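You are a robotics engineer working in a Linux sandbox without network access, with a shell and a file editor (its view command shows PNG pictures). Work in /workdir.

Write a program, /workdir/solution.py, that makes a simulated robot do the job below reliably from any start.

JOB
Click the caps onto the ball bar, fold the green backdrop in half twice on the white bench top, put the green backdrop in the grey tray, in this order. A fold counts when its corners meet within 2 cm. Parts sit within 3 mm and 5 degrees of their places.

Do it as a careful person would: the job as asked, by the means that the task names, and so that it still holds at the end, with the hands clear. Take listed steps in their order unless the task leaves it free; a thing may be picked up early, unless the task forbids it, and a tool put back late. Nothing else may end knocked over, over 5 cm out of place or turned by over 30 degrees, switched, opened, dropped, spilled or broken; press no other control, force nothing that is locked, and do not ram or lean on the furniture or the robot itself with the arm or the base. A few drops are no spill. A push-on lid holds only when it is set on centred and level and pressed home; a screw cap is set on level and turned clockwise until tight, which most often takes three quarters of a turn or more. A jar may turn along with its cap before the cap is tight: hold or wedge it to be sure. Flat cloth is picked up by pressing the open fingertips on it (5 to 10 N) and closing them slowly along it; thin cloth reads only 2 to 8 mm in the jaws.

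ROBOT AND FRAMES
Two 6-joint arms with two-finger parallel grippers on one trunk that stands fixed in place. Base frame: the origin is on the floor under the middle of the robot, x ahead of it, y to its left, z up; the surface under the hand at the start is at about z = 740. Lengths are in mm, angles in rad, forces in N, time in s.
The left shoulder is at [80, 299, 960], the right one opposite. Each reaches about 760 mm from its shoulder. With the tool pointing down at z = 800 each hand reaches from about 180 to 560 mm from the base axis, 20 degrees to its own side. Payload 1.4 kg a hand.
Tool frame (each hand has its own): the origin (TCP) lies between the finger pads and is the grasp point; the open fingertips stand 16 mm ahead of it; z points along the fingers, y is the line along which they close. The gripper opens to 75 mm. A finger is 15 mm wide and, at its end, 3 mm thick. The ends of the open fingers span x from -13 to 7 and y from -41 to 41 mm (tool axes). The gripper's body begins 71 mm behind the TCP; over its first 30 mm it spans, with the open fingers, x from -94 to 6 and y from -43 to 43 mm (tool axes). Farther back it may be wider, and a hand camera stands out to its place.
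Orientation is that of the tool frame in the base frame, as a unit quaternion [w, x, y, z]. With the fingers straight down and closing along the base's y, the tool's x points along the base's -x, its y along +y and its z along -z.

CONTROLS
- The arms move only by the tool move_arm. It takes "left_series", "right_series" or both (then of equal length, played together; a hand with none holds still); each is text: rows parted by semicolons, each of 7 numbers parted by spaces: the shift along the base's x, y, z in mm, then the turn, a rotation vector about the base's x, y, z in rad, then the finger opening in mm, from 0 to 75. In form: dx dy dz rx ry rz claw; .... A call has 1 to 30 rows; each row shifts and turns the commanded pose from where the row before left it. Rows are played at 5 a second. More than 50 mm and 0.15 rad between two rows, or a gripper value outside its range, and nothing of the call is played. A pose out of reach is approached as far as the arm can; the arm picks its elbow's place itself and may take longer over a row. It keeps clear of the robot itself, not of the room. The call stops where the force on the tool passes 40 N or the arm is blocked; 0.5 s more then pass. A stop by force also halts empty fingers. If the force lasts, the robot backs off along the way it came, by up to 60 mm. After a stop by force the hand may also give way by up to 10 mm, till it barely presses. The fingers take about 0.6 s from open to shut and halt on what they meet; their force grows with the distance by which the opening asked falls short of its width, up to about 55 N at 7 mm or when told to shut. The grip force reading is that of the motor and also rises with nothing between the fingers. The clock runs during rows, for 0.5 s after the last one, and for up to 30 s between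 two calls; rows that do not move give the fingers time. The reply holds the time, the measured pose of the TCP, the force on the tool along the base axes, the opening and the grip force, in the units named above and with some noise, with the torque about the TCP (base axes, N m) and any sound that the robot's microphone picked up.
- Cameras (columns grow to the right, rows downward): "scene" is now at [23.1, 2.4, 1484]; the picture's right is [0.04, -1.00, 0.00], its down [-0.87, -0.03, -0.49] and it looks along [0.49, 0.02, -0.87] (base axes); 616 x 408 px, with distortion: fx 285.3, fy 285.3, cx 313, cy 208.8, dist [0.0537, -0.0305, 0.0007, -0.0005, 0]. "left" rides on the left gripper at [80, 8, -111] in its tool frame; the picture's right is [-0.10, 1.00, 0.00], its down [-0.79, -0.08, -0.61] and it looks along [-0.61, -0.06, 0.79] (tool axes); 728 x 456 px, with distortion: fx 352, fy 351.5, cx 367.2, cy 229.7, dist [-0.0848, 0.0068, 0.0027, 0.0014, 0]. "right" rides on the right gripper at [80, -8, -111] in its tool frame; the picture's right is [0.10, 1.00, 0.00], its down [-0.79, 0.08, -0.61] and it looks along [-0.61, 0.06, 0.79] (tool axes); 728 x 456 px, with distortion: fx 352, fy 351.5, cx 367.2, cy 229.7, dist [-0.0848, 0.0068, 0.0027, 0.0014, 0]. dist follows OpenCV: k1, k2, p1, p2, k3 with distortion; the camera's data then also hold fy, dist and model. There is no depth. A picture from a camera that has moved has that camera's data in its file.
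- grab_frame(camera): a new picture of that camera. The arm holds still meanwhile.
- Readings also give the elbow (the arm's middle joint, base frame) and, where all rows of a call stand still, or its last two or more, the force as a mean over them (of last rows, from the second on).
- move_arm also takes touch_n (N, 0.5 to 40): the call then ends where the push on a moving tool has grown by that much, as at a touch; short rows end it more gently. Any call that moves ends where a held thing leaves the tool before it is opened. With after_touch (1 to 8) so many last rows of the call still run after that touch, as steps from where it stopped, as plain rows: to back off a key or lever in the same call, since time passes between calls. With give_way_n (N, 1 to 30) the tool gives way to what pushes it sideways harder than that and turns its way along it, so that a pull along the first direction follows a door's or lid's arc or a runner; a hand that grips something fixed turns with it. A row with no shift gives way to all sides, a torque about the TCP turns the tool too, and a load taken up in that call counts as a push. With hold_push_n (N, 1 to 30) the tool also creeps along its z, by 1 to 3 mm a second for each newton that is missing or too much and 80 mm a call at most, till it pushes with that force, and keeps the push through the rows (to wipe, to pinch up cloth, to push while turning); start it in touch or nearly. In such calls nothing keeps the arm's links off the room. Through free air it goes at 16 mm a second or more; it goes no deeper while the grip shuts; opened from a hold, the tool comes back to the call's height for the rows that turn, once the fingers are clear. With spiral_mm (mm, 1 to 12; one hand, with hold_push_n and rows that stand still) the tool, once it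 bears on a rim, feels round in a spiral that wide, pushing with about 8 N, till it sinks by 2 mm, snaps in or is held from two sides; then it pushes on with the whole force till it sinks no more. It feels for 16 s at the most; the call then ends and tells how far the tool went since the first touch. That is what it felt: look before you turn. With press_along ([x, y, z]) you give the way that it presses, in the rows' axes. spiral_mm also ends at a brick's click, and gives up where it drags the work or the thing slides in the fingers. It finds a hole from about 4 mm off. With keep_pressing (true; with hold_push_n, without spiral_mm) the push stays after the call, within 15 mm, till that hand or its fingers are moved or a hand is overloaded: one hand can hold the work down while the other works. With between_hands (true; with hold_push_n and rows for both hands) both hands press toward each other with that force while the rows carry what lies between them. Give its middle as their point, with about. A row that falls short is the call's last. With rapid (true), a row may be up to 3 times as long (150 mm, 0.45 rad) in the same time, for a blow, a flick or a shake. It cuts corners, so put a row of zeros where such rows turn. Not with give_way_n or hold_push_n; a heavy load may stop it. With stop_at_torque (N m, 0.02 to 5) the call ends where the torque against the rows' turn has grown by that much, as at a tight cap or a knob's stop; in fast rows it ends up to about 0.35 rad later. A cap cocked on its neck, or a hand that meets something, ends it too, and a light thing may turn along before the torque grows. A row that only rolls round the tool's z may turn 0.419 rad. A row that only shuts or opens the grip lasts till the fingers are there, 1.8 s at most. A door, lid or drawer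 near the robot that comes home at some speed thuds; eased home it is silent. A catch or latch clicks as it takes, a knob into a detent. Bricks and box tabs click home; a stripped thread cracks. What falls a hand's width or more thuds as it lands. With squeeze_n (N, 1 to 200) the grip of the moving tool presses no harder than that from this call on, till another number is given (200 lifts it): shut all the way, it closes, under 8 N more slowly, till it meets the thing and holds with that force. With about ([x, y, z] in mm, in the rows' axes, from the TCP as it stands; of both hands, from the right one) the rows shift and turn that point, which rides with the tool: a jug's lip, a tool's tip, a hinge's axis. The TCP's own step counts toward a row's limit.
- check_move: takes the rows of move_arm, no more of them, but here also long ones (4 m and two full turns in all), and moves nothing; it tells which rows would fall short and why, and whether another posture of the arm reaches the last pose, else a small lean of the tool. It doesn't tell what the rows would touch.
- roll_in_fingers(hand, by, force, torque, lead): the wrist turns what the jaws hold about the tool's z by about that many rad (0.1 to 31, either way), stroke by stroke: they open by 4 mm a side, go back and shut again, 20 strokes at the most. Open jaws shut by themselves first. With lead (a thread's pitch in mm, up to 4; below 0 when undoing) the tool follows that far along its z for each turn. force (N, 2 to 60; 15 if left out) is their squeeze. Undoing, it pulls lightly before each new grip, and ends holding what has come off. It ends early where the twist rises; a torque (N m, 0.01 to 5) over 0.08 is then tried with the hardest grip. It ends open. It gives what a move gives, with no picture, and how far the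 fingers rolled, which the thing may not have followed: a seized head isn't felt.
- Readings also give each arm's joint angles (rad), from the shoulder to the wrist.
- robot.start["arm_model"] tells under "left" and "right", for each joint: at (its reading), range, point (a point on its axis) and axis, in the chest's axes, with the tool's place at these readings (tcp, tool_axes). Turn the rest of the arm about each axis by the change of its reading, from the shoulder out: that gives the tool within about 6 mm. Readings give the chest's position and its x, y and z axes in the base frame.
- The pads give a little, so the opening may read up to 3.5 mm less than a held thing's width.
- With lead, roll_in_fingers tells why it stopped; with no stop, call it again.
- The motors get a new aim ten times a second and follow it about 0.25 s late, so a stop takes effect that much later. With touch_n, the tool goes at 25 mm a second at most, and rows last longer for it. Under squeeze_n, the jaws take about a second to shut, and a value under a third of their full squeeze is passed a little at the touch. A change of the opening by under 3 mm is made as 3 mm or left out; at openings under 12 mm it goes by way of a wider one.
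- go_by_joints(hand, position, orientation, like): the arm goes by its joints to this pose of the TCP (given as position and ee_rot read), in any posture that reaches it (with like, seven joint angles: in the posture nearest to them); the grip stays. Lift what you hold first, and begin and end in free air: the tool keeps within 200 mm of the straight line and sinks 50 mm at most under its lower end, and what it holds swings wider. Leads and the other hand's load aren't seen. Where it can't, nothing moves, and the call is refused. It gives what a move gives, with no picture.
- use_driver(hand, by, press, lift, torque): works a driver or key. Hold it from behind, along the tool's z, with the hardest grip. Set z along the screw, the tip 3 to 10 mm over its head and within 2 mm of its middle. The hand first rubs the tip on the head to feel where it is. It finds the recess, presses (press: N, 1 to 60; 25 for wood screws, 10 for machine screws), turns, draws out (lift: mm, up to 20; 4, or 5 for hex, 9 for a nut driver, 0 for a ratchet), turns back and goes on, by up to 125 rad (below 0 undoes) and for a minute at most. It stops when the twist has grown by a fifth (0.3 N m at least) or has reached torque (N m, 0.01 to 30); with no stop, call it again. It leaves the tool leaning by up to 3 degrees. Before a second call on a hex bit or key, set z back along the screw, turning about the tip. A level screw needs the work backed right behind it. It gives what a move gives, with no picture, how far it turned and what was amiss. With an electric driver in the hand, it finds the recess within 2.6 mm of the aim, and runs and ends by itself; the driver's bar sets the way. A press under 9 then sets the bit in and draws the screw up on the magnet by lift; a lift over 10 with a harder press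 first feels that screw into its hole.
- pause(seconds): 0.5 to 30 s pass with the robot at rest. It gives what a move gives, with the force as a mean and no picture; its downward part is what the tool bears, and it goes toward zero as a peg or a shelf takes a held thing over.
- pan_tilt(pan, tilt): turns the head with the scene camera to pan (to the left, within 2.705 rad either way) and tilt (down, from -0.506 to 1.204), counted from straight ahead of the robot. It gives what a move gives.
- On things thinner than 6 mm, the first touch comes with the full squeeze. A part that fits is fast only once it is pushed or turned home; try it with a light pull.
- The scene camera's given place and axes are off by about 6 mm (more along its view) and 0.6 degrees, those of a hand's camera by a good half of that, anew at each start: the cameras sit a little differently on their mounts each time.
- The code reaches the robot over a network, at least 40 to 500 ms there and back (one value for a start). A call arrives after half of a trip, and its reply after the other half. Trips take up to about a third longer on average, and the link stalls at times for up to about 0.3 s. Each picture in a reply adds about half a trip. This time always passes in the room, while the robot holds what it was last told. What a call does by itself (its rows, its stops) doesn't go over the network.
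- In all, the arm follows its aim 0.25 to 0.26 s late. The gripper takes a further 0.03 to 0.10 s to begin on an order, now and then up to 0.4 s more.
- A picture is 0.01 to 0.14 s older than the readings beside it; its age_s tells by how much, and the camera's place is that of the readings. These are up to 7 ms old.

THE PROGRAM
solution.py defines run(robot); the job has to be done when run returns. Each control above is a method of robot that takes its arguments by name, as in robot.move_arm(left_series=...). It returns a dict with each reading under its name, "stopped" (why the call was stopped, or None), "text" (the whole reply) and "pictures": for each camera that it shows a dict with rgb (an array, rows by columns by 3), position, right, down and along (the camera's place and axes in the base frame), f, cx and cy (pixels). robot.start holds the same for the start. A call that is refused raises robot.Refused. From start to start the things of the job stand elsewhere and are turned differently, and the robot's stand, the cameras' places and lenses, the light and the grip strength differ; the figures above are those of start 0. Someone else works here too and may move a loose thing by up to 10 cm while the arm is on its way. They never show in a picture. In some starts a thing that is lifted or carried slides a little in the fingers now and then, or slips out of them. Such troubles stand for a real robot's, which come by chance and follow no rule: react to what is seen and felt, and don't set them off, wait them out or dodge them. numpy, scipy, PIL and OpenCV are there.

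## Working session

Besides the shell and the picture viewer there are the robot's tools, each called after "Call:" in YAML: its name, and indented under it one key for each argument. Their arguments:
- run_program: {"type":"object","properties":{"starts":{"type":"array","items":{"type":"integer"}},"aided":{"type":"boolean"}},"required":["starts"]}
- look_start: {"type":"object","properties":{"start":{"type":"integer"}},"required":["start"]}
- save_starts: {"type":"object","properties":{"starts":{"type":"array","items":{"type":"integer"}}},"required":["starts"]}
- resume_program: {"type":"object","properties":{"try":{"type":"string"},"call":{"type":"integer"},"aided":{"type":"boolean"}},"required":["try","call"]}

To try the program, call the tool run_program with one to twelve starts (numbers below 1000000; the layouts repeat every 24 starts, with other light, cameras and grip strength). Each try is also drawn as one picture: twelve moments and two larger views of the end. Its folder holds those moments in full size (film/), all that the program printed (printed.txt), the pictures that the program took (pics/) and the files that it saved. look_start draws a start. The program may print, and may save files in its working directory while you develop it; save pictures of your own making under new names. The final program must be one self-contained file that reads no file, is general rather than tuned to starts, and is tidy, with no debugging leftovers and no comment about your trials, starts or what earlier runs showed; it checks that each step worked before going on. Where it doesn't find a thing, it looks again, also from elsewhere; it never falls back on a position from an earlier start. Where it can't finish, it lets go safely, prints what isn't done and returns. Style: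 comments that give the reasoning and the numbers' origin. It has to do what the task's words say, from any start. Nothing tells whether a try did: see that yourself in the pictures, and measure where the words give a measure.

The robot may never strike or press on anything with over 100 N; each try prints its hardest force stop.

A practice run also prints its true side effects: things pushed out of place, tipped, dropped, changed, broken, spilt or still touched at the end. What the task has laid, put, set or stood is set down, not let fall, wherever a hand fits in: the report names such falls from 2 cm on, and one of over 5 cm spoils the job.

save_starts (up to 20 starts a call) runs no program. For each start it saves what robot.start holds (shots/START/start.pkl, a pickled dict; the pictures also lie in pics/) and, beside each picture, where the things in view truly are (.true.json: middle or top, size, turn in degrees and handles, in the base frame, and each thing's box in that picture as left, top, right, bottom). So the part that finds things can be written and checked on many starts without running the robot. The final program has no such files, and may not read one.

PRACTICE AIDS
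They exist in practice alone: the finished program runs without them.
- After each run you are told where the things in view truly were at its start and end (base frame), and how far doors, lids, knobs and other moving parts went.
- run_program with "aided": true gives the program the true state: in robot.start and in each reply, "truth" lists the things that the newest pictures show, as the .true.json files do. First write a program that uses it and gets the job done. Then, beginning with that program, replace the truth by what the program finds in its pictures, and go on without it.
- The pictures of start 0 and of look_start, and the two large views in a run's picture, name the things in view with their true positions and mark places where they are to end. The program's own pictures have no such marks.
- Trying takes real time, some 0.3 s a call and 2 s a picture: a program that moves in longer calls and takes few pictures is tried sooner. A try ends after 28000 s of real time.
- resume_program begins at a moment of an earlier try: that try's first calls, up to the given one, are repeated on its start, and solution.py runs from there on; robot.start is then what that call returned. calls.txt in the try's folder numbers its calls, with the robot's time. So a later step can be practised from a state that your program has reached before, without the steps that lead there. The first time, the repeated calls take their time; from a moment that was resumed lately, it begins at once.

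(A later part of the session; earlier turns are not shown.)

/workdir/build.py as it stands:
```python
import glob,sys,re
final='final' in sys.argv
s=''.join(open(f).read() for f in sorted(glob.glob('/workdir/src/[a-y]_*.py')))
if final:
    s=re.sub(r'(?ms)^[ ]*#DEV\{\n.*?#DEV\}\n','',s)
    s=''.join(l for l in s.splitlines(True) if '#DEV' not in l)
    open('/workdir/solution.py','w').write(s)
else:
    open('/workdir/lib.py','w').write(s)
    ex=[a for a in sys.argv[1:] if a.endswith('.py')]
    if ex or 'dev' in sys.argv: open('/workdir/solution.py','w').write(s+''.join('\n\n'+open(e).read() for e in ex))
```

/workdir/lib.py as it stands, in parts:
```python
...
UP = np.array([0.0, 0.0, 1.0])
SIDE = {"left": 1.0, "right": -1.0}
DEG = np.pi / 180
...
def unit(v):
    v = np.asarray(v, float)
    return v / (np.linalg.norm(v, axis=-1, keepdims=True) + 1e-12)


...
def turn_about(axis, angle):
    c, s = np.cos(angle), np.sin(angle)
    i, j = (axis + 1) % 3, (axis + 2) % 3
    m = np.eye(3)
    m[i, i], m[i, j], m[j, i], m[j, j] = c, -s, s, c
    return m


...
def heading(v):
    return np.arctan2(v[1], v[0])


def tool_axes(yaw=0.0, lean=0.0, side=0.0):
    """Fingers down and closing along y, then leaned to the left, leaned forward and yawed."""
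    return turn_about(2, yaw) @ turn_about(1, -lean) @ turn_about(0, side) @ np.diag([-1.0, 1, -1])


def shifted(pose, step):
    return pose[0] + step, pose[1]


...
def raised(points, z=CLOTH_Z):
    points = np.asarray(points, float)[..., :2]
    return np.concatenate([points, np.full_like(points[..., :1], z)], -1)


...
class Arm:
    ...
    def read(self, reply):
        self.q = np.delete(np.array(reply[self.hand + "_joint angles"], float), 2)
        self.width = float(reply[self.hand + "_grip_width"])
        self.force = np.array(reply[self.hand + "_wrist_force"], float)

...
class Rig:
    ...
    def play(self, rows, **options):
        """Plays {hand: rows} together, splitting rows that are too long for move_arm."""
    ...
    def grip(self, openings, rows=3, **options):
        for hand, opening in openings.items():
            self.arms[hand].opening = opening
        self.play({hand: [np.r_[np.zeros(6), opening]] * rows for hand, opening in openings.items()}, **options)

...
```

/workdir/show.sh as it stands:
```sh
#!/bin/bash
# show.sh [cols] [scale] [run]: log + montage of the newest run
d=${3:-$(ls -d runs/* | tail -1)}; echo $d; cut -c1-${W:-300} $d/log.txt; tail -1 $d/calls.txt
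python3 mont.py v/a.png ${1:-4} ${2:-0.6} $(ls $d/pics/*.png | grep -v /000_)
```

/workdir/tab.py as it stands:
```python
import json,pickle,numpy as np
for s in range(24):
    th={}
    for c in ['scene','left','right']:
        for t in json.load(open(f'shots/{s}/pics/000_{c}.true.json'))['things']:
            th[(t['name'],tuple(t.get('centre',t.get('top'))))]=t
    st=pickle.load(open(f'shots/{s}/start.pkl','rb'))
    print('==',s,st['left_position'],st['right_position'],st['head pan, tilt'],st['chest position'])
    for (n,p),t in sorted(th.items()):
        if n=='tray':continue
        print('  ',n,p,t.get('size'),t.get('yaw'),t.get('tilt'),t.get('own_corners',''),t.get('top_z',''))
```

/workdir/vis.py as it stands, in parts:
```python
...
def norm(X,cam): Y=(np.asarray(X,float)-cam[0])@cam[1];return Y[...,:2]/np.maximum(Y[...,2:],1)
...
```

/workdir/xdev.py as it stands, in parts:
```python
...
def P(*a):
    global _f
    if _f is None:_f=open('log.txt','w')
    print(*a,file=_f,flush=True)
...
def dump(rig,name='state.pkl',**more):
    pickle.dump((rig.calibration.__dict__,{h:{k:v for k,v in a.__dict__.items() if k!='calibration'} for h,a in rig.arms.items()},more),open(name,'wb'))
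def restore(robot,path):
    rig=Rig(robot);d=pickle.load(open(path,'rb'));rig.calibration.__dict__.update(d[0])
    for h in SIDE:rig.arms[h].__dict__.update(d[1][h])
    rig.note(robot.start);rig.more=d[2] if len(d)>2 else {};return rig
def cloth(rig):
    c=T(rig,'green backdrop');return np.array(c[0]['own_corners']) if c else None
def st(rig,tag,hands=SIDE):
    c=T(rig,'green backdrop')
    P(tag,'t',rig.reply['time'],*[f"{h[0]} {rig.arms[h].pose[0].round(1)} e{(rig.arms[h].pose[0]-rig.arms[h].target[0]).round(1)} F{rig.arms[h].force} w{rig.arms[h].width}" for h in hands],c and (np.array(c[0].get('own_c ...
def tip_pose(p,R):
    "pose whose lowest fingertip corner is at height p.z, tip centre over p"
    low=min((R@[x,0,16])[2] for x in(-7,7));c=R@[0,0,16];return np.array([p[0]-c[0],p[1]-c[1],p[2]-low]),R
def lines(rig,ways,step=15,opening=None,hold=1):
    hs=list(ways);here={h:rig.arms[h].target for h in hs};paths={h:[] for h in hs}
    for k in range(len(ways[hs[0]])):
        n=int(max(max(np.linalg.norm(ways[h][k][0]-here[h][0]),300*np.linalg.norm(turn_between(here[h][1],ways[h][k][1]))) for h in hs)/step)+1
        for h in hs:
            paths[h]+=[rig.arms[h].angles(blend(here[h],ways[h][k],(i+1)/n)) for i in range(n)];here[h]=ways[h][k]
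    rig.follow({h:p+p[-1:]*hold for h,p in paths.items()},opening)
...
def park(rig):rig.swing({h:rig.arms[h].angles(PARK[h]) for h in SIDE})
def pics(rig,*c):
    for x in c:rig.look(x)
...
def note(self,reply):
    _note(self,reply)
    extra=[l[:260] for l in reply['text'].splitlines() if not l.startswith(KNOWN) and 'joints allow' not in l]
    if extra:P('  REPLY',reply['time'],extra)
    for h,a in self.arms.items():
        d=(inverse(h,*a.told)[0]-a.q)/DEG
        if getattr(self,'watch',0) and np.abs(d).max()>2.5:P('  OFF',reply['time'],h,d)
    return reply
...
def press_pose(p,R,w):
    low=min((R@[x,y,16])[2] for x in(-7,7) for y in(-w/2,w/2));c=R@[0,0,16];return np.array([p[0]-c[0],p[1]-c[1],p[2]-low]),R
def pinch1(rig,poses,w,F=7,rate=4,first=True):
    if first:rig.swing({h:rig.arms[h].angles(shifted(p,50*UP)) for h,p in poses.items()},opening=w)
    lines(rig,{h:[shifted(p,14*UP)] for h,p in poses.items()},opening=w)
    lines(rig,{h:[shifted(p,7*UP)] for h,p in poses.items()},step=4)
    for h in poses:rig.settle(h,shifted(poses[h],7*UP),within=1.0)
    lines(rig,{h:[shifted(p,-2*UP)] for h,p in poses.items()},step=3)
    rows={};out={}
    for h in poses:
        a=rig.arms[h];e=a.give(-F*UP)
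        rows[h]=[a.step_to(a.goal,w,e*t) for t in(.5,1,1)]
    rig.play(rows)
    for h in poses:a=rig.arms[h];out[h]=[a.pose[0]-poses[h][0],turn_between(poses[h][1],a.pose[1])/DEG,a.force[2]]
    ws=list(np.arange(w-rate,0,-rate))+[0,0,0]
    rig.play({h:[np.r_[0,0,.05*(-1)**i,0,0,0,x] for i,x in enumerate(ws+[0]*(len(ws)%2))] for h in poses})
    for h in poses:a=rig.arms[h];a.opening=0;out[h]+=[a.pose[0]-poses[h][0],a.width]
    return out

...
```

View /workdir/start0/pics/000_scene.png

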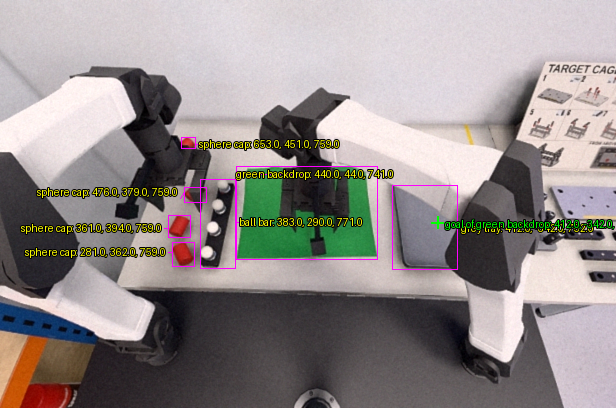

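```bash
cd /workdir && python3 tab.py | head -80; cat plan.py; cat mont.py; cat runs/017_start0/log.txt | head -40
```

```text
== 0 [309.7, 292.9, 964.9] [270.3, 12.5, 967.7] [0.035, 1.054] [-0.0, 0.1, 960.0]
   ball bar (383.0, 290.0, 771.0) [44.0, 260.0, 62.0] -90.0 0  
   green backdrop (440.0, 44.0, 741.0) None None None [[278.0, 225.0, 741.0], [296.0, -154.0, 741.0], [604.0, -137.0, 741.0], [582.0, 241.0, 742.0]] 752.0
   grey tray (412.0, -342.0, 752.0) [250.0, 290.0, 25.0] -90.0 0  
   sphere cap (281.0, 362.0, 759.0) [38.0, 38.0, 50.0] -144.0 90  
   sphere cap (361.0, 394.0, 759.0) [38.0, 38.0, 50.0] 169.0 90  
   sphere cap (476.0, 379.0, 759.0) [38.0, 38.0, 50.0] 149.0 90  
   sphere cap (653.0, 451.0, 759.0) [38.0, 38.0, 50.0] -31.0 90  
   white bench top (498.0, -295.0, 740.0) [1620.0, 590.0] -90.0 None  
== 1 [281.8, 279.0, 1000.7] [269.3, -32.9, 966.2] [0.075, 1.023] [0.0, 0.1, 960.0]
   ball bar (433.0, 290.0, 771.0) [44.0, 260.0, 62.0] -90.0 0  
   green backdrop (479.0, 13.0, 741.0) None None None [[302.0, 180.0, 741.0], [352.0, -196.0, 741.0], [657.0, -154.0, 741.0], [604.0, 221.0, 742.0]] 752.0
   grey tray (464.0, -370.0, 752.0) [250.0, 290.0, 25.0] -88.0 0  
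   sphere cap (388.0, 440.0, 759.0) [38.0, 38.0, 50.0] -104.0 90  
   sphere cap (473.0, 442.0, 759.0) [38.0, 38.0, 50.0] -176.0 90  
   sphere cap (641.0, 232.0, 759.0) [38.0, 38.0, 50.0] 90.0 90  
   sphere cap (644.0, 425.0, 759.0) [38.0, 38.0, 50.0] -149.0 90  
   white bench top (548.0, -295.0, 740.0) [1620.0, 590.0] -90.0 None  
== 2 [281.8, 279.2, 994.8] [272.5, 22.7, 965.8] [0.173, 1.023] [0.0, 0.0, 960.1]
   ball bar (483.0, 340.0, 771.0) [44.0, 260.0, 62.0] -90.0 0  
   green backdrop (492.0, 82.0, 741.0) None None None [[313.0, 247.0, 741.0], [368.0, -129.0, 741.0], [673.0, -83.0, 741.0], [615.0, 291.0, 742.0]] 752.0
   sphere cap (444.0, 432.0, 759.0) [38.0, 38.0, 50.0] -157.0 90  
   sphere cap (461.0, 504.0, 759.0) [38.0, 38.0, 50.0] 75.0 90  
   sphere cap (546.0, 408.0, 759.0) [38.0, 38.0, 50.0] -100.0 90  
   sphere cap (641.0, 464.0, 759.0) [38.0, 38.0, 50.0] -38.0 90  
   white bench top (598.0, -245.0, 740.0) [1620.0, 590.0] -90.0 None  
== 3 [307.3, 310.6, 964.9] [270.0, 8.6, 968.2] [0.185, 0.997] [0.2, 0.2, 959.9]
   ball bar (433.0, 390.0, 771.0) [44.0, 260.0, 62.0] -90.0 0  
   green backdrop (440.0, 135.0, 741.0) None None None [[278.0, 316.0, 741.0], [296.0, -63.0, 741.0], [604.0, -47.0, 741.0], [582.0, 331.0, 742.0]] 752.0
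   grey tray (536.0, -239.0, 752.0) [250.0, 290.0, 25.0] -91.0 0  
   sphere cap (274.0, 516.0, 759.0) [38.0, 38.0, 50.0] 90.0 90  
   sphere cap (376.0, 471.0, 759.0) [38.0, 38.0, 50.0] 172.0 90  
   sphere cap (516.0, 562.0, 759.0) [38.0, 38.0, 50.0] -4.0 90  
   sphere cap (659.0, 474.0, 759.0) [38.0, 38.0, 50.0] 48.0 90  
   white bench top (548.0, -195.0, 740.0) [1620.0, 590.0] -90.0 None  
== 4 [281.3, 282.6, 964.9] [269.3, -11.6, 967.5] [0.045, 0.974] [-0.0, 0.0, 960.0]
   ball bar (483.0, 290.0, 771.0) [44.0, 260.0, 62.0] -90.0 0  
   green backdrop (551.0, 37.0, 741.0) None None None [[384.0, 213.0, 741.0], [413.0, -165.0, 741.0], [720.0, -139.0, 741.0], [687.0, 237.0, 742.0]] 752.0
   sphere cap (381.0, 436.0, 759.0) [38.0, 38.0, 50.0] -113.0 90  
   sphere cap (459.0, 395.0, 759.0) [38.0, 38.0, 50.0] 19.0 90  
   sphere cap (662.0, 305.0, 759.0) [38.0, 38.0, 50.0] 58.0 90  
   sphere cap (773.0, 303.0, 759.0) [38.0, 38.0, 50.0] 151.0 90  
   white bench top (598.0, -295.0, 740.0) [1620.0, 590.0] -90.0 None  
== 5 [288.4, 271.6, 964.5] [272.7, 10.1, 965.8] [0.07, 1.068] [-0.1, -0.1, 960.0]
   ball bar (383.0, 290.0, 771.0) [44.0, 260.0, 62.0] -90.0 0  
   green backdrop (439.0, 30.0, 741.0) None None None [[249.0, 182.0, 741.0], [330.0, -189.0, 741.0], [631.0, -122.0, 741.0], [546.0, 247.0, 742.0]] 752.0
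   sphere cap (272.0, 385.0, 759.0) [38.0, 38.0, 50.0] 87.0 90  
   sphere cap (363.0, 367.0, 759.0) [38.0, 38.0, 50.0] -75.0 90  
   sphere cap (395.0, 459.0, 759.0) [38.0, 38.0, 50.0] -61.0 90  
   sphere cap (568.0, 369.0, 759.0) [38.0, 38.0, 50.0] -92.0 90  
   white bench top (498.0, -295.0, 740.0) [1620.0, 590.0] -90.0 None  
== 6 [284.7, 277.3, 964.6] [272.3, -15.8, 967.0] [0.056, 1.042] [-0.2, -0.1, 960.0]
   ball bar (383.0, 290.0, 771.0) [44.0, 260.0, 62.0] -90.0 0  
   green backdrop (433.0, 23.0, 741.0) None None None [[256.0, 190.0, 741.0], [307.0, -187.0, 741.0], [612.0, -144.0, 741.0], [558.0, 231.0, 742.0]] 752.0
   grey tray (404.0, -333.0, 752.0) [250.0, 290.0, 25.0] -86.0 0  
   sphere cap (237.0, 379.0, 759.0) [38.0, 38.0, 50.0] 15.0 90  
   sphere cap (308.0, 458.0, 759.0) [38.0, 38.0, 50.0] -95.0 90  
   sphere cap (537.0, 457.0, 759.0) [38.0, 38.0, 50.0] 102.0 90  
   sphere cap (675.0, 287.0, 759.0) [38.0, 38.0, 50.0] 16.0 90  
   white bench top (498.0, -295.0, 740.0) [1620.0, 590.0] -90.0 None  
== 7 [293.1, 266.4, 1032.0] [268.5, -32.9, 967.7] [0.014, 1.005] [0.1, 0.0, 960.0]
   ball bar (483.0, 290.0, 771.0) [44.0, 260.0, 62.0] -90.0 0  
   green backdrop (534.0, 26.0, 741.0) None None None [[373.0, 208.0, 741.0], [389.0, -171.0, 741.0], [697.0, -156.0, 741.0], [677.0, 222.0, 742.0]] 752.0
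   sphere cap (369.0, 407.0, 759.0) [38.0, 38.0, 50.0] 150.0 90  
   sphere cap (475.0, 358.0, 759.0) [38.0, 38.0, 50.0] -75.0 90  
   sphere cap (601.0, 382.0, 759.0) [38.0, 38.0, 50.0] -87.0 90  
   sphere cap (671.0, 347.0, 759.0) [38.0, 38.0, 50.0] -40.0 90  
   white bench top (598.0, -295.0, 740.0) [1620.0, 590.0] -90.0 None  
== 8 [296.4, 150.2, 1003.2] [316.8, -106.7, 966.3] [-0.133, 0.881] [0.0, -0.0, 960.0]
   ball bar (533.0, 190.0, 771.0) [44.0, 260.0, 62.0] -90.0 0  
   green backdrop (544.0, -51.0, 741.0) None None None [[375.0, 124.0, 741.0], [408.0, -254.0, 741.0], [714.0, -226.0, 741.0], [679.0, 150.0, 742.0]] 752.0
   sphere cap (396.0, 356.0, 759.0) [38.0, 38.0, 50.0] -61.0 90  
   sphere cap (517.0, 349.0, 759.0) [38.0, 38.0, 50.0] 155.0 90  
   sphere cap (564.0, 278.0, 759.0) [38.0, 38.0, 50.0] 156.0 90  
   sphere cap (723.0, 272.0, 759.0) [38.0, 38.0, 50.0] 1.0 90  
   white bench top (648.0, -395.0, 740.0) [1620.0, 590.0] -90.0 None  
== 9 [291.0, 362.2, 964.4] [270.7, 25.2, 967.7] [0.117, 1.023] [-0.2, 0.1, 960.0]
   ball bar (433.0, 340.0, 771.0) [44.0, 260.0, 62.0] -90.0 0  
   green backdrop (524.0, 84.0, 741.0) None None None [[344.0, 247.0, 741.0], [402.0, -128.0, 741.0], [706.0, -79.0, 741.0], [645.0, 294.0, 742.0]] 752.0
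   sphere cap (327.0, 423.0, 759.0) [38.0, 38.0, 50.0] 62.0 90  
from kin import *
def ikv(h,p,R):
    s=SIDE[h];W=p-166.3*R[:,:,2]-44*R[:,:,0]-[60,300*s,960.]
    az=np.arctan2(W[:,1],W[:,0]);c,sn=np.cos(az),np.sin(az)
    rad=c[:,None]*R[:,0]+sn[:,None]*R[:,1];tan=-sn[:,None]*R[:,0]+c[:,None]*R[:,1]
    yaw=np.arcsin(np.clip(tan[:,2],-1,1));pitch=np.arctan2(-R[:,2,2],rad[:,2]);pitch=np.where(pitch<-np.pi/2,pitch+2*np.pi,pitch)
    roll=np.arctan2(tan[:,0],tan[:,1])
    u=np.hypot(W[:,0],W[:,1])-20-74*np.cos(pitch);v=W[:,2]+74*np.sin(pitch);L1,L2=264.,np.hypot(245,60)
    k=(u*u+v*v-L1*L1-L2*L2)/(2*L1*L2);e=np.arccos(np.clip(k,-1,1))
    q1=np.arctan2(u,v)-np.arctan2(L2*np.sin(e),L1+L2*np.cos(e));q3=e+np.arctan2(60,245)
    q=np.stack([-s*az,q1,0*az,q3,pitch-q1-q3+np.pi/2,np.pi/2+s*yaw,-s*roll],1)
    return q,L1+L2-np.hypot(u,v)
def hand_points(w,s=1):
    P=[]
    for sg in(1,-1):
        for z,xb,t in((16,-7,3),(6,-16,4.5),(-6,-27,6),(-20,-40,10),(-32,-53,15),(-42,-66,19),(-52,-94,24),(-70,-94,24)):
            for x in np.linspace(7,xb,int((7-xb)/16)+2):
                P+=[[x,sg*(w/2+t),z,0]]+([[x,sg*(w/2+1),z,0]] if z<0 else [])
    P+=[[x,y,z,0] for x in(6,-27,-60,-94) for y in(-45,-22,0,22,45) for z in(-64,-100)]
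    P+=[[87,9*s,-120,18],[55,5*s,-121,7],[25,3*s,-121,7],[-44,0,-125,32],[-44,0,-166,38]]
    return np.array(P,float)
def seg_dist(X,c,a,r,L):
    d=X-c;t=d@a;rho=np.sqrt(np.maximum((d*d).sum(-1)-t*t,0))-r;t=np.abs(t)-L/2
    return np.minimum(np.maximum(rho,t),0)+np.hypot(np.maximum(rho,0),np.maximum(t,0))
def box_dist(X,lo,hi):
    d=np.maximum(np.array(lo)-X,X-np.array(hi));return np.minimum(d.max(-1),0)+np.linalg.norm(np.maximum(d,0),axis=-1)
Z=np.array([0,0,1.])
def clearance(p,R,w,world,skip=None):
    H=hand_points(w);X=p[:,None]+np.einsum('nij,kj->nki',R,H[:,:3]);bar=world['bar']
    slack=np.clip((-H[:,2]-10)/60,0,1)*6+H[:,3]
    d=np.minimum(X[...,2]-740+4,box_dist(X,[-500,-450,700],[170,450,900])-15)
    d=np.minimum(d,bar[0]+410-X[...,0])
    d=np.minimum(d,box_dist(X,[bar[0]-130,bar[1]-22,700],[bar[0]+130,bar[1]+22,758]))
    for k,dx in enumerate((-105,-35,35,105)):
        if skip==('ball',k):continue
        c=np.array([bar[0]+dx,bar[1],783.]);d=np.minimum(d,seg_dist(X,c,Z,19,50) if k in world['done'] else seg_dist(X,c-3*Z,Z,16,44))
    for k,(c,a) in enumerate(world['caps']):
        if skip!=('cap',k):d=np.minimum(d,seg_dist(X,c,a,19,50))
    return (d-slack).min(1)
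def poses(c,a,th,phis,grip=(1.5,0,3.),back=3):
    """tool poses holding cap (c, open dir a) with axis (sin th,0,cos th) in the tool"""
    u=np.cross(Z,a) if abs(a[2])<.9 else np.array([0,1.,0]);u/=np.linalg.norm(u);v=np.cross(a,u)
    y=np.cos(phis)[:,None]*u+np.sin(phis)[:,None]*v;b=np.cross(y,a)
    z=np.cos(th)*a-np.sin(th)*b;x=np.sin(th)*a+np.cos(th)*b;R=np.stack([x,y,z],2)
    return c-back*a-R@np.array(grip),R
def score(p,R,w,world,skip):
    q,sl=ikv('left',p,R);m=np.minimum(q-LO,HI-q)[:,[0,1,3,4,5,6]].min(1);m=np.minimum(m,2.75-q[:,3]);m=np.minimum(m,1.35-abs(q[:,5]-np.pi/2))
    s=np.minimum(m*100,sl*1.0);ok=s>0
    if ok.any():s[ok]=np.minimum(s[ok],clearance(p[ok],R[ok],w,world,skip))
    return s
if __name__=='__main__':
    import json
    TH=np.radians(np.arange(-130,131,5));PH=np.radians(np.r_[-20:21:10,160:201:10]);PA=np.radians(np.arange(0,360,5))
    for s in range(24):
        th={}
        for c in ['scene','left','right']:
            for t in json.load(open(f'shots/{s}/pics/000_{c}.true.json'))['things']:th[(t['name'],tuple(t.get('centre',t.get('top'))))]=t
        W=dict(done=[],caps=[])
        for (n,p),t in sorted(th.items()):
            if n=='ball bar':W['bar']=p
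            if n=='sphere cap':y=np.radians(t['yaw']);W['caps'].append((np.array(p),np.array([np.cos(y),np.sin(y),0]) if t['tilt'] else -Z))
        W0=dict(W,caps=[],done=[0,1,2,3])
        B=np.array([[score(*poses(np.array([W['bar'][0]+dx,W['bar'][1],783.]),-Z,t,PA),50,W0,('ball',k)).max() for t in TH] for k,dx in enumerate((-105,-35,35,105))])
        line=f'{s:2d} bar{W["bar"][:2]} '
        for k,(c,a) in enumerate(W['caps']):
            for sg in(1,-1):
                P=np.array([score(*poses(c,a*sg,t,PH if abs(a[2])<.5 else PA),58,W,('cap',k)).max() for t in TH])
                D=np.minimum(B,P).max(1)
                if sg==1:line+=f' | {c[0]:.0f},{c[1]:.0f} any{P.max():.0f} '
                line+=''.join('#' if d>5 else '+' if d>2 else '.' for d in D)+' '
        print(line)
        if s in(0,8):
            for k in range(4):print('   ball',k,[int(round(np.degrees(t))) for t,b in zip(TH,B[k]) if b>4])
import sys,cv2,numpy as np
def mont(files,out,cols,scale=1.0,labels=None):
    ims=[cv2.imread(f) if isinstance(f,str) else f for f in files]
    h=max(i.shape[0] for i in ims);w=max(i.shape[1] for i in ims)
    rows=(len(ims)+cols-1)//cols
    M=np.zeros((rows*h,cols*w,3),np.uint8)
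    for k,i in enumerate(ims):
        i=i.copy()
        lab=labels[k] if labels else (files[k].split('/')[-1] if isinstance(files[k],str) else str(k))
        cv2.putText(i,lab,(5,18),0,0.55,(0,255,255),2)
        M[k//cols*h:k//cols*h+i.shape[0],k%cols*w:k%cols*w+i.shape[1]]=i
    if scale!=1:M=cv2.resize(M,None,fx=scale,fy=scale,interpolation=cv2.INTER_AREA if scale<1 else cv2.INTER_CUBIC)
    cv2.imwrite(out,M)
if __name__=='__main__':
    mont(sys.argv[4:],sys.argv[1],int(sys.argv[2]),float(sys.argv[3]))
scene True 4 (4, np.float64(2.765112106127429))
left 0 10 1 [1. 8.] False [ 0.46 23.1  87.  ] moved [2.24 2.79 0.63] [0.15 0.11 0.91] [-0.62  0.99 -0.83  1.7  -0.45  0.65]
left -90.0 20 0 0 False 0 moved [0. 0. 0.] [ 0. -0.  0.] [-0.62  0.99 -0.83  1.7  -0.45  0.65]
left -90.0 0 2 [2.   7.83] True [  0.77   6.02 211.  ] moved [-0.33  0.16  3.07] [ 0.35  0.22 -0.25] [-0.55  0.95 -1.24  2.27 -0.32  0.67]
left -90.0 0 1 [ 1.   15.04] True [  0.83  18.81 139.  ] moved [1.46 1.78 0.31] [ 0.4  -0.25 -0.15] [-0.32  1.1  -1.39  2.34 -0.19  1.  ]
left -20.0 0 2 [ 2.   10.57] True [  0.88  21.96 146.  ] moved [1.95 1.   2.66] [ 0.23 -0.22 -0.36] [-0.34  1.18 -1.39  2.54 -0.18  0.79]
left 0 30 1 [ 1. 15.] False 0 moved [-2.8  -0.86 -1.05] [ 0.16  1.01 -0.  ] [-0.16  1.35 -1.45  2.61 -0.03  0.91]
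left -45.0 25 2 [2.   5.06] False 0 moved [-1.07 -0.32 -0.12] [ 0.03  0.26 -0.21] [-0.13  1.36 -1.42  2.59 -0.02  0.97]
skip right 0 10 7.761265078364943 [393.34  33.13 947.51]
right 90.0 20 0 0 True [ 0.92  0.37 71.  ] moved [-0.09 -0.15 -0.29] [-0.01 -0.11 -0.14] [ 0.19 -0.66  0.9   0.5   1.8   0.23]
right 90.0 0 2 [ 2.   13.13] False 0 moved [ 3.   -0.19 -1.9 ] [ 0.44 -0.72 -0.2 ] [-0.08 -0.39  0.93 -0.34  1.71  0.21]
right 90.0 0 1 [1.   7.08] False 0 moved [1.38 0.33 1.03] [-0.18 -0.18 -0.09] [-0.05 -0.19  0.64 -0.17  1.82  0.32]
right 20.0 0 1 [1.   8.85] True [ 0.92  0.16 53.  ] moved [1.39 1.28 0.99] [-0.   -0.24  0.02] [-0.02 -0.03  0.5  -0.12  1.93  0.35]
right 0 30 1 [ 1.   14.61] False 0 moved [-0.27  3.32  1.35] [ 0.26 -0.52  0.24] [ 0.42 -0.14  0.75 -0.19  2.01  0.52]
right 45.0 25 3 [3.   3.72] True [ 0.96  1.68 98.  ] moved [0.26 0.1  0.12] [ 0.25 -0.11 -0.23] [ 0.23 -0.16  0.83 -0.33  1.96  0.57]
[[-1.14 -1.83]
 [-1.02 -1.72]
 [-2.49 -2.63]
 [-2.09  1.03]] [381.23 289.4   -0.  ]
end t 90.2 l [ 330.8  441.5 1001.3] e[0.3 2.  1.7] F[ 1.6  0.7 -1.5] w75.1 r [ 330.1 -439.1  997.6] e[-1.4 -0.  -1.9] F[ 4.9 -1.4  1.7] w75.1 ([[278, 225, 741], [296, -154, 741], [604, -137, 741], [582, 241, 742]], 752.0, 0.98)
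```

```bash
cd /workdir && cat x7.py; cat runs/018_start0/log.txt | cut -c1-250 | head -30; cat > x5.py <<'EOF'
def run(robot):
    rig=restore(robot,'/workdir/runs/017_start0/state.pkl');cal=rig.calibration
    C=cloth(rig);w=44;L=308
    u=unit(C[2]+C[3]-C[0]-C[1]);u[2]=0;v=np.cross(UP,u);yaw=heading(u)
    def R(h,lean,yaw=0):return turn_about(1,-lean*DEG)@tool_axes(yaw-SIDE[h]*np.pi/2)
    todo=list(SIDE);g={}
    for att in range(3):
        C=cloth(rig) if cloth(rig) is not None else C
        near={'left':C[0],'right':C[1]}
        for h in todo:g[h]=raised(near[h]+(w/2+7)*u-SIDE[h]*v*14)
        P(pinch1(rig,{h:press_pose(g[h],R(h,1.5,yaw),w) for h in todo},w));pics(rig,*todo)
        todo=[h for h in todo if rig.arms[h].width<1]
        if not todo:break
        lines(rig,{h:[shifted(rig.arms[h].target,30*UP)] for h in todo},opening=w);pics(rig,*todo)
    else:return
    dump(rig,'pinched.pkl',g=g);P('pinched',rig.reply['time'])
    span=np.linalg.norm(g['left']-g['right'])-8;y0=25;x0=300
    def at(x,z,lean):return {h:tip_pose(np.array([x,y0+SIDE[h]*span/2,741+z]),R(h,lean)) for h in SIDE}
    def go(*W,step=20):lines(rig,{h:[w[h] for w in W] for h in SIDE},step=step)
    lines(rig,{h:[shifted(rig.arms[h].target,30*UP)] for h in SIDE});st(rig,'lift')
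    go(at(320,150,5),at(320,L+10,25));st(rig,'hang');pics(rig,'left','right','scene')
    go(at(x0-15,L+5,25),at(x0+10,L-30,25),at(x0+L/2+5,L/2,10));st(rig,'laid');pics(rig,'left','right','scene')
    C=cloth(rig);e={'left':C[3],'right':C[2]}
    def fin(z,back):return {h:tip_pose(e[h]+[back+10,-SIDE[h]*16,z],R(h,0)) for h in SIDE}
    go(fin(50,35));st(rig,'near');pics(rig,'left','right')
    go(fin(4,0),step=8);st(rig,'down');pics(rig,'left','right')
    rig.grip({h:w+6 for h in SIDE},rows=1);st(rig,'open')
    lines(rig,{h:[shifted(rig.arms[h].target,90*UP)] for h in SIDE});st(rig,'up');pics(rig,'left','right')
    park(rig);pics(rig,'scene');rig.note(robot.pause(seconds=.5));st(rig,'end');dump(rig)
EOF
python3 build.py xdev.py x5.py
```

```text
def run(robot):
    rig=restore(robot,'/workdir/runs/017_start0/state.pkl');cal=rig.calibration
    L=[(44,6,1,4),(44,6,2.5,4),(44,6,4,4),(44,6,0,4),(44,6,-1.5,4),(32,6,1.5,4),(44,3,1.5,4),(44,11,1.5,4),(44,6,1.5,10),(60,6,1.5,5),(24,6,1.5,4)]
    for h in('right','left'):
      s=SIDE[h];a=rig.arms[h]
      for i,(w,F,tilt,rate) in enumerate(L):
        C=cloth(rig);n=C[0 if s>0 else 1];u=unit(C[2]+C[3]-C[0]-C[1]);u[2]=0;v=np.cross(UP,u)
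        R=turn(-tilt*DEG*v)@tool_axes(heading(u)-s*np.pi/2)
        g=n+(w/2+8)*u-s*v*16;g[2]=741;pose=press_pose(g,R,w)
        try:
            t=rig.reply['time'];o=pinch1(rig,{h:pose},w,F,rate,i==0)[h]
            if i in(0,5):rig.look(h)
            lines(rig,{h:[shifted(pose,30*UP)]});w2=a.width;z=cloth(rig)[0 if s>0 else 1][2]
            lines(rig,{h:[shifted(pose,3*UP)]});rig.grip({h:w},rows=1);lines(rig,{h:[shifted(pose,25*UP)]})
            P(h,(w,F,tilt,rate),*o,'lifted',w2,z,'shift',(cloth(rig)-C)[[0 if s>0 else 1,2],:2].ravel(),'%.0fs'%(rig.reply['time']-t))
        except Stopped as e:
            P(h,(w,F,tilt,rate),*o,'STOP',e);rig.grip({h:w},rows=1);lines(rig,{h:[shifted(pose,25*UP)]});rig.anchor(h)
      lines(rig,{h:[shifted(pose,100*UP)]});rig.swing({h:a.angles(PARK[h])})
right (44, 6, 1, 4) [0.29 2.02 3.64] [-0.08 -0.27  0.25] 14.6 [-3.31  0.03  3.21] 2.0 lifted 2.0 753.0 shift [ -6.  -6. -11. -11.] 23s
right (44, 6, 2.5, 4) [0.52 1.55 3.55] [ 0.   -0.06  0.16] 17.0 [-2.49  0.65  2.8 ] 2.0 lifted 2.0 754.0 shift [-3. -5. -7. -7.] 18s
right (44, 6, 4, 4) [-1.01  1.6   3.9 ] [-0.11 -0.02  0.32] 15.9 [-4.39 -0.23  2.26] 2.0 lifted 2.0 755.0 shift [-4. -4. -3. -5.] 18s
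  REPLY 161.7 ['stopped in row 10 (right hand): the held thing left the tool; the commanded pose is now the measured one']
right (44, 6, 0, 4) [-1.01  1.6   3.9 ] [-0.11 -0.02  0.32] 15.9 [-4.39 -0.23  2.26] 2.0 STOP stopped in row 10 (right hand): the held thing left the tool; the commanded pose is now the measured one
  REPLY 177.7 ['stopped in row 10 (right hand): the held thing left the tool; the commanded pose is now the measured one']
right (44, 6, -1.5, 4) [-1.01  1.6   3.9 ] [-0.11 -0.02  0.32] 15.9 [-4.39 -0.23  2.26] 2.0 STOP stopped in row 10 (right hand): the held thing left the tool; the commanded pose is now the measured one
right (32, 6, 1.5, 4) [-2.68  0.18  3.18] [-0.13  0.35  0.18] 15.5 [-3.39 -0.96  3.19] 2.0 lifted 2.0 755.0 shift [-4. -6.  3.  1.] 16s
right (44, 3, 1.5, 4) [-3.11 -1.1   3.4 ] [-0.27  0.35  0.1 ] 13.9 [-3.72 -1.79  3.26] 2.7 lifted 2.7 755.0 shift [-2. -4.  5.  0.] 22s
right (44, 11, 1.5, 4) [-4.16 -2.22  2.69] [-0.03  0.63 -0.04] 21.7 [-7.17 -2.59  2.4 ] 2.4 lifted 2.4 753.0 shift [  1.  -8.  -7. -11.] 23s
right (44, 6, 1.5, 10) [-2.08  0.43  2.89] [0.1  0.45 0.23] 15.9 [-6.09 -2.1   2.28] 4.1 lifted 2.0 756.0 shift [-4. -5.  3.  1.] 22s
right (60, 6, 1.5, 5) [-2.02  0.79  3.1 ] [-0.08  0.29  0.26] 16.3 [-5.38 -3.14  2.54] 4.8 lifted 4.8 759.0 shift [ -1.  -8. -33. -22.] 24s
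right (24, 6, 1.5, 4) [-1.34 -0.14  3.35] [-0.23  0.27  0.12] 15.9 [ 1.63 -0.87  4.04] 5.4 lifted 1.7 741.0 shift [-23.   0.   2.   0.] 16s
left (44, 6, 1, 4) [-2.42  4.72 -1.38] [ 0.68  1.28 -0.21] 18.3 [ 2.91  4.94 -1.23] 2.7 lifted 2.7 755.0 shift [ 4.  7.  0. 11.] 27s
left (44, 6, 2.5, 4) [ 2.98 -0.56 -2.33] [0.21 1.13 0.  ] 15.8 [-0.21  2.1  -2.87] 2.7 lifted 2.7 755.0 shift [ 1.  8. -4. 13.] 19s
left (44, 6, 4, 4) [ 0.39  2.48 -1.65] [ 0.51  1.19 -0.02] 18.7 [-3.74  5.11 -3.02] 2.7 lifted 2.7 756.0 shift [ 3.  6. -2.  3.] 18s
left (44, 6, 0, 4) [-2.83  3.95 -1.11] [ 0.5   1.47 -0.01] 18.9 [ 3.62  5.49 -1.48] 2.4 lifted 2.4 743.0 shift [-13.   5.  -2.   8.] 26s
  REPLY 412.8 ['stopped in row 10 (left hand): the held thing left the tool; the commanded pose is now the measured one']
left (44, 6, -1.5, 4) [-2.83  3.95 -1.11] [ 0.5   1.47 -0.01] 18.9 [ 3.62  5.49 -1.48] 2.4 STOP stopped in row 10 (left hand): the held thing left the tool; the commanded pose is now the measured one
left (32, 6, 1.5, 4) [-4.29  2.1  -0.73] [0.28 0.66 0.13] 13.0 [-4.16  2.27 -0.68] 3.1 lifted 3.1 758.0 shift [-12.   5.  -3.  11.] 20s
left (44, 3, 1.5, 4) [-6.34  3.57 -0.53] [ 0.62  0.95 -0.38] 12.3 [-4.9   4.57 -0.42] 3.4 lifted 3.4 761.0 shift [-16.   1.  -3.  16.] 17s
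left (44, 11, 1.5, 4) [-4.45 -0.76 -0.96] [-0.27  0.7  -0.43] 19.5 [-8.41  1.78 -1.1 ] 4.1 lifted 4.1 760.0 shift [-4.  6. -5. 15.] 22s
left (44, 6, 1.5, 10) [-6.69  3.08 -0.51] [ 0.64  1.1  -0.23] 15.2 [-6.89  3.67 -0.52] 8.2 lifted 7.1 759.0 shift [-6.  3. -2. 10.] 20s
left (60, 6, 1.5, 5) [-6.19  4.36 -0.6 ] [0.48 1.14 0.08] 15.6 [-6.87  4.72 -0.9 ] 5.1 lifted 4.8 759.0 shift [-15.   1.  -2.  15.] 22s
  REPLY 517.9 ["left hand out of reach, approached as far as the arm can: row 2 (row 2: the arm would meet the robot's body; short by 9.0 mm and 0.017 rad)"]
left (24, 6, 1.5, 4) [-6.19  4.36 -0.6 ] [0.48 1.14 0.08] 15.6 [-6.87  4.72 -0.9 ] 5.1 STOP a pose was out of reach
  REPLY 519.6 ["left hand out of reach, approached as far as the arm can: row 2 (row 2: the arm would meet the robot's body; short by 3.0 mm and 0.017 rad)"]
```

Call:
resume_program:
  try: "017_start0"
  call: 55
  aided: true

```text
start 0: the program crashed; ended at 113 s after 11 calls; force stops 0; side effects: bd cloth is still touched; picture: runs/020_start0/film.png
truly, at the start (base frame, mm): sphere cap middle [653.0, 451.0, 759.0], turned -31.0 degrees; sphere cap middle [361.0, 394.0, 759.0], turned 169.0 degrees; sphere cap middle [281.0, 362.0, 759.0], turned -144.0 degrees; sphere cap middle [476.0, 379.0, 759.0], turned 149.0 degrees; green backdrop middle [440.0, 44.0, 741.0], its own corners [[278.0, 225.0, 741.0], [296.0, -154.0, 741.0], [604.0, -137.0, 741.0], [582.0, 241.0, 742.0]], 98% lying open; white bench top top [498.0, -295.0, 740.0], turned -90.0 degrees; tray top [412.0, -342.0, 744.0], turned -90.0 degrees; ball bar middle [383.0, 290.0, 771.0], turned -90.0 degrees; grey tray middle [412.0, -342.0, 752.0], turned -90.0 degrees
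truly, at the end (base frame, mm): sphere cap middle [653.0, 451.0, 759.0], turned -31.0 degrees; sphere cap middle [361.0, 394.0, 759.0], turned 169.0 degrees; sphere cap middle [281.0, 362.0, 759.0], turned -144.0 degrees; sphere cap middle [476.0, 379.0, 759.0], turned 149.0 degrees; green backdrop middle [430.0, 45.0, 741.0], its own corners [[293.0, 227.0, 741.0], [310.0, -153.0, 741.0], [590.0, -140.0, 741.0], [569.0, 244.0, 742.0]], 95% lying open; tray top [412.0, -342.0, 744.0], turned -90.0 degrees; ball bar middle [383.0, 290.0, 771.0], turned -90.0 degrees; grey tray middle [412.0, -342.0, 752.0], turned -90.0 degrees
Traceback (most recent call last):
  File "solution.py", line 974, in run
    P(pinch1(rig,{h:press_pose(g[h],R(h,1.5,yaw),w) for h in todo},w));pics(rig,*todo)
      ~~~~~~^^^^^^^^^^^^^^^^^^^^^^^^^^^^^^^^^^^^^^^^^^^^^^^^^^^^^^^^^
  File "solution.py", line 942, in pinch1
    rig.play({h:[np.r_[0,0,.05*(-1)**i,0,0,0,x] for i,x in enumerate(ws+[0]*(len(ws)%2))] for h in poses})
    ~~~~~~~~^^^^^^^^^^^^^^^^^^^^^^^^^^^^^^^^^^^^^^^^^^^^^^^^^^^^^^^^^^^^^^^^^^^^^^^^^^^^^^^^^^^^^^^^^^^^^^
  File "solution.py", line 747, in play
    raise Stopped(self.reply["stopped"] or "a pose was out of reach")
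<run_path>.Stopped: stopped in row 10 (left hand): the held thing left the tool; the commanded pose is now the measured one
```

```bash
cd /workdir && ./show.sh 4 0.55
```

```text
runs/020_start0
  REPLY 112.9 ['stopped in row 10 (left hand): the held thing left the tool; the commanded pose is now the measured one']
66 112.9 s move_armls: cannot access 'runs/020_start0/pics/*.png': No such file or directory
Traceback (most recent call last):
  File "/workdir/mont.py", line 15, in <module>
    mont(sys.argv[4:],sys.argv[1],int(sys.argv[2]),float(sys.argv[3]))
    ~~~~^^^^^^^^^^^^^^^^^^^^^^^^^^^^^^^^^^^^^^^^^^^^^^^^^^^^^^^^^^^^^^
  File "/workdir/mont.py", line 4, in mont
    h=max(i.shape[0] for i in ims);w=max(i.shape[1] for i in ims)
ValueError: max() iterable argument is empty
```

```bash
cd /workdir && python3 - <<'EOF'
s=open('xdev.py').read()
s=s.replace("""    ws=list(np.arange(w-rate,0,-rate))+[0,0,0]
    rig.play({h:[np.r_[0,0,.05*(-1)**i,0,0,0,x] for i,x in enumerate(ws+[0]*(len(ws)%2))] for h in poses})
""","""    ws=list(np.arange(w-rate,11,-rate))
    try:rig.play({h:[np.r_[0,0,.05*(-1)**i,0,0,0,x] for i,x in enumerate(ws+ws[-1:]*(len(ws)%2))] for h in poses})
    except Stopped as e:P('STOP',e)
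    pics(rig,*poses)
    try:rig.grip({h:0 for h in poses},rows=1)
    except Stopped as e:P('STOP2',e)
""")
open('xdev.py','w').write(s)
EOF
python3 build.py xdev.py x5.py
```

```text
(no output)
```

Call:
resume_program:
  try: "017_start0"
  call: 55
  aided: true

```text
start 0: the program ran to its end; ended at 140 s after 40 calls; force stops 0; side effects: none; picture: runs/021_start0/film.png
truly, at the start (base frame, mm): sphere cap middle [653.0, 451.0, 759.0], turned -31.0 degrees; sphere cap middle [361.0, 394.0, 759.0], turned 169.0 degrees; sphere cap middle [281.0, 362.0, 759.0], turned -144.0 degrees; sphere cap middle [476.0, 379.0, 759.0], turned 149.0 degrees; green backdrop middle [440.0, 44.0, 741.0], its own corners [[278.0, 225.0, 741.0], [296.0, -154.0, 741.0], [604.0, -137.0, 741.0], [582.0, 241.0, 742.0]], 98% lying open; white bench top top [498.0, -295.0, 740.0], turned -90.0 degrees; tray top [412.0, -342.0, 744.0], turned -90.0 degrees; ball bar middle [383.0, 290.0, 771.0], turned -90.0 degrees; grey tray middle [412.0, -342.0, 752.0], turned -90.0 degrees
truly, at the end (base frame, mm): sphere cap middle [653.0, 451.0, 759.0], turned -31.0 degrees; sphere cap middle [361.0, 394.0, 759.0], turned 169.0 degrees; sphere cap middle [281.0, 362.0, 759.0], turned -144.0 degrees; sphere cap middle [476.0, 379.0, 759.0], turned 149.0 degrees; green backdrop middle [383.0, 18.0, 743.0], its own corners [[339.0, 205.0, 743.0], [312.0, -175.0, 742.0], [318.0, -174.0, 741.0], [323.0, 208.0, 741.0]], 49% lying open; white bench top top [498.0, -295.0, 740.0], turned -90.0 degrees; tray top [412.0, -342.0, 744.0], turned -90.0 degrees; hexagon post middle [351.0, -546.0, 776.0], turned -90.0 degrees; hexagon post middle [409.0, -546.0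, 776.0], turned -90.0 degrees; hexagon post middle [351.0, -604.0, 776.0], turned -90.0 degrees; hexagon post middle [467.0, -546.0, 776.0], turned -90.0 degrees; grey tray middle [412.0, -342.0, 752.0], turned -90.0 degrees; ball bar middle [383.0, 290.0, 771.0], turned -90.0 degrees; hexagon post middle [409.0, -604.0, 776.0], turned -90.0 degrees; post holder middle [438.0, -575.0, 747.0], turned -90.0 degrees; hexagon post middle [467.0, -604.0, 776.0], turned -90.0 degrees
```

```bash
cd /workdir && ./show.sh 4 0.55
```

```text
runs/021_start0
  REPLY 108.5 ['stopped in row 8 (left hand): the held thing left the tool; the commanded pose is now the measured one']
STOP stopped in row 8 (left hand): the held thing left the tool; the commanded pose is now the measured one
{'left': [array([-6.34,  2.19, -1.29]), array([0.1 , 0.85, 0.08]), np.float64(12.8), array([-5.7 ,  3.49, -0.24]), 2.7], 'right': [array([-1.62,  0.81,  3.37]), array([-0.14,  0.22,  0.52]), np.float64(15.2), array([-5.48, -0.53,  3.73]), 2.0]}
pinched 114.4
lift t 116.0 l [303.8 216.7 785.4] e[ 1.9  0.4 -1.2] F[-1.7  0.  -4.3] w2.7 r [ 319.  -139.8  787. ] e[ 0.9  0.2 -2.7] F[ 0.4 -0.3 -3.6] w2.0 ([[300, 226, 757], [317, -153, 756], [589, -140, 741], [570, 243, 742]], 781.0, 0.95)
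hang t 120.1 l [ 312.2  196.5 1073. ] e[-1.9  0.   0. ] F[ 0.5  1.1 -4.3] w2.7 r [ 312.1 -147.6 1072.2] e[-2.  -0.7 -0.3] F[ 0.3 -1.5 -4.7] w2.0 ([[320, 209, 1042], [319, -160, 1045], [359, -169, 793], [337, 212, 790]], 1069.0, 0.18)
laid t 124.2 l [455.8 196.2 909.7] e[-1.   0.5 -3. ] F[-7.8  2.7 -1.9] w2.7 r [ 456.6 -144.9  909.7] e[ 0.5  0.5 -2. ] F[-8.8 -3.6 -3. ] w2.0 ([[461, 205, 879], [460, -157, 879], [324, -174, 741], [301, 206, 741]], 904.0, 0.55)
near t 126.9 l [342.  192.9 804.5] e[-4.3  1.5 -3.4] F[ 0.9 -0.4  2.5] w2.7 r [ 368.9 -160.3  806.4] e[-1.  -0.9 -1.7] F[-0.3  0.   2.1] w2.0 ([[342, 203, 776], [367, -173, 774], [323, -175, 741], [301, 206, 741]], 801.0, 0.49)
down t 129.5 l [306.8 193.6 760.2] e[-4.7  2.3 -1.7] F[1.1 1.4 4.5] w2.7 r [ 333.  -160.2  762.2] e[-2.1 -1.   0.2] F[ 2.1 -0.4  6.4] w2.0 ([[319, 206, 741], [323, -173, 743], [316, -174, 741], [305, 209, 741]], 764.0, 0.48)
open t 130.9 l [305.2 192.8 759.6] e[-6.3  1.5 -2.2] F[ 1.6 -0.4  7.7] w50.3 r [ 332.6 -160.4  761.6] e[-2.5 -1.3 -0.4] F[ 0.5 -1.   5.1] w50.3 ([[342, 205, 742], [316, -175, 743], [319, -174, 741], [327, 208, 741]], 764.0, 0.49)
up t 133.1 l [311.4 189.9 849.7] e[-0.1 -0.3 -1.5] F[ 0.3 -0.6 -4.2] w50.7 r [ 336.  -159.2  848.6] e[ 1.5 -1.1 -2.5] F[ 0.1  0.7 -3.4] w50.3 ([[339, 205, 743], [312, -175, 742], [318, -174, 741], [323, 208, 741]], 765.0, 0.49)
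end t 140.2 l [ 331.8  439.8 1000. ] e[ 1.  -0.4  0.6] F[ 0.6  0.5 -2.1] w50.7 r [ 330.2 -439.6  999.2] e[-0.6 -0.   0.2] F[ 0.2 -0.1 -4. ] w50.3 ([[339, 205, 743], [312, -175, 742], [318, -174, 741], [323, 208, 741]], 765.0, 0.49)
95 140.2 s pause
```

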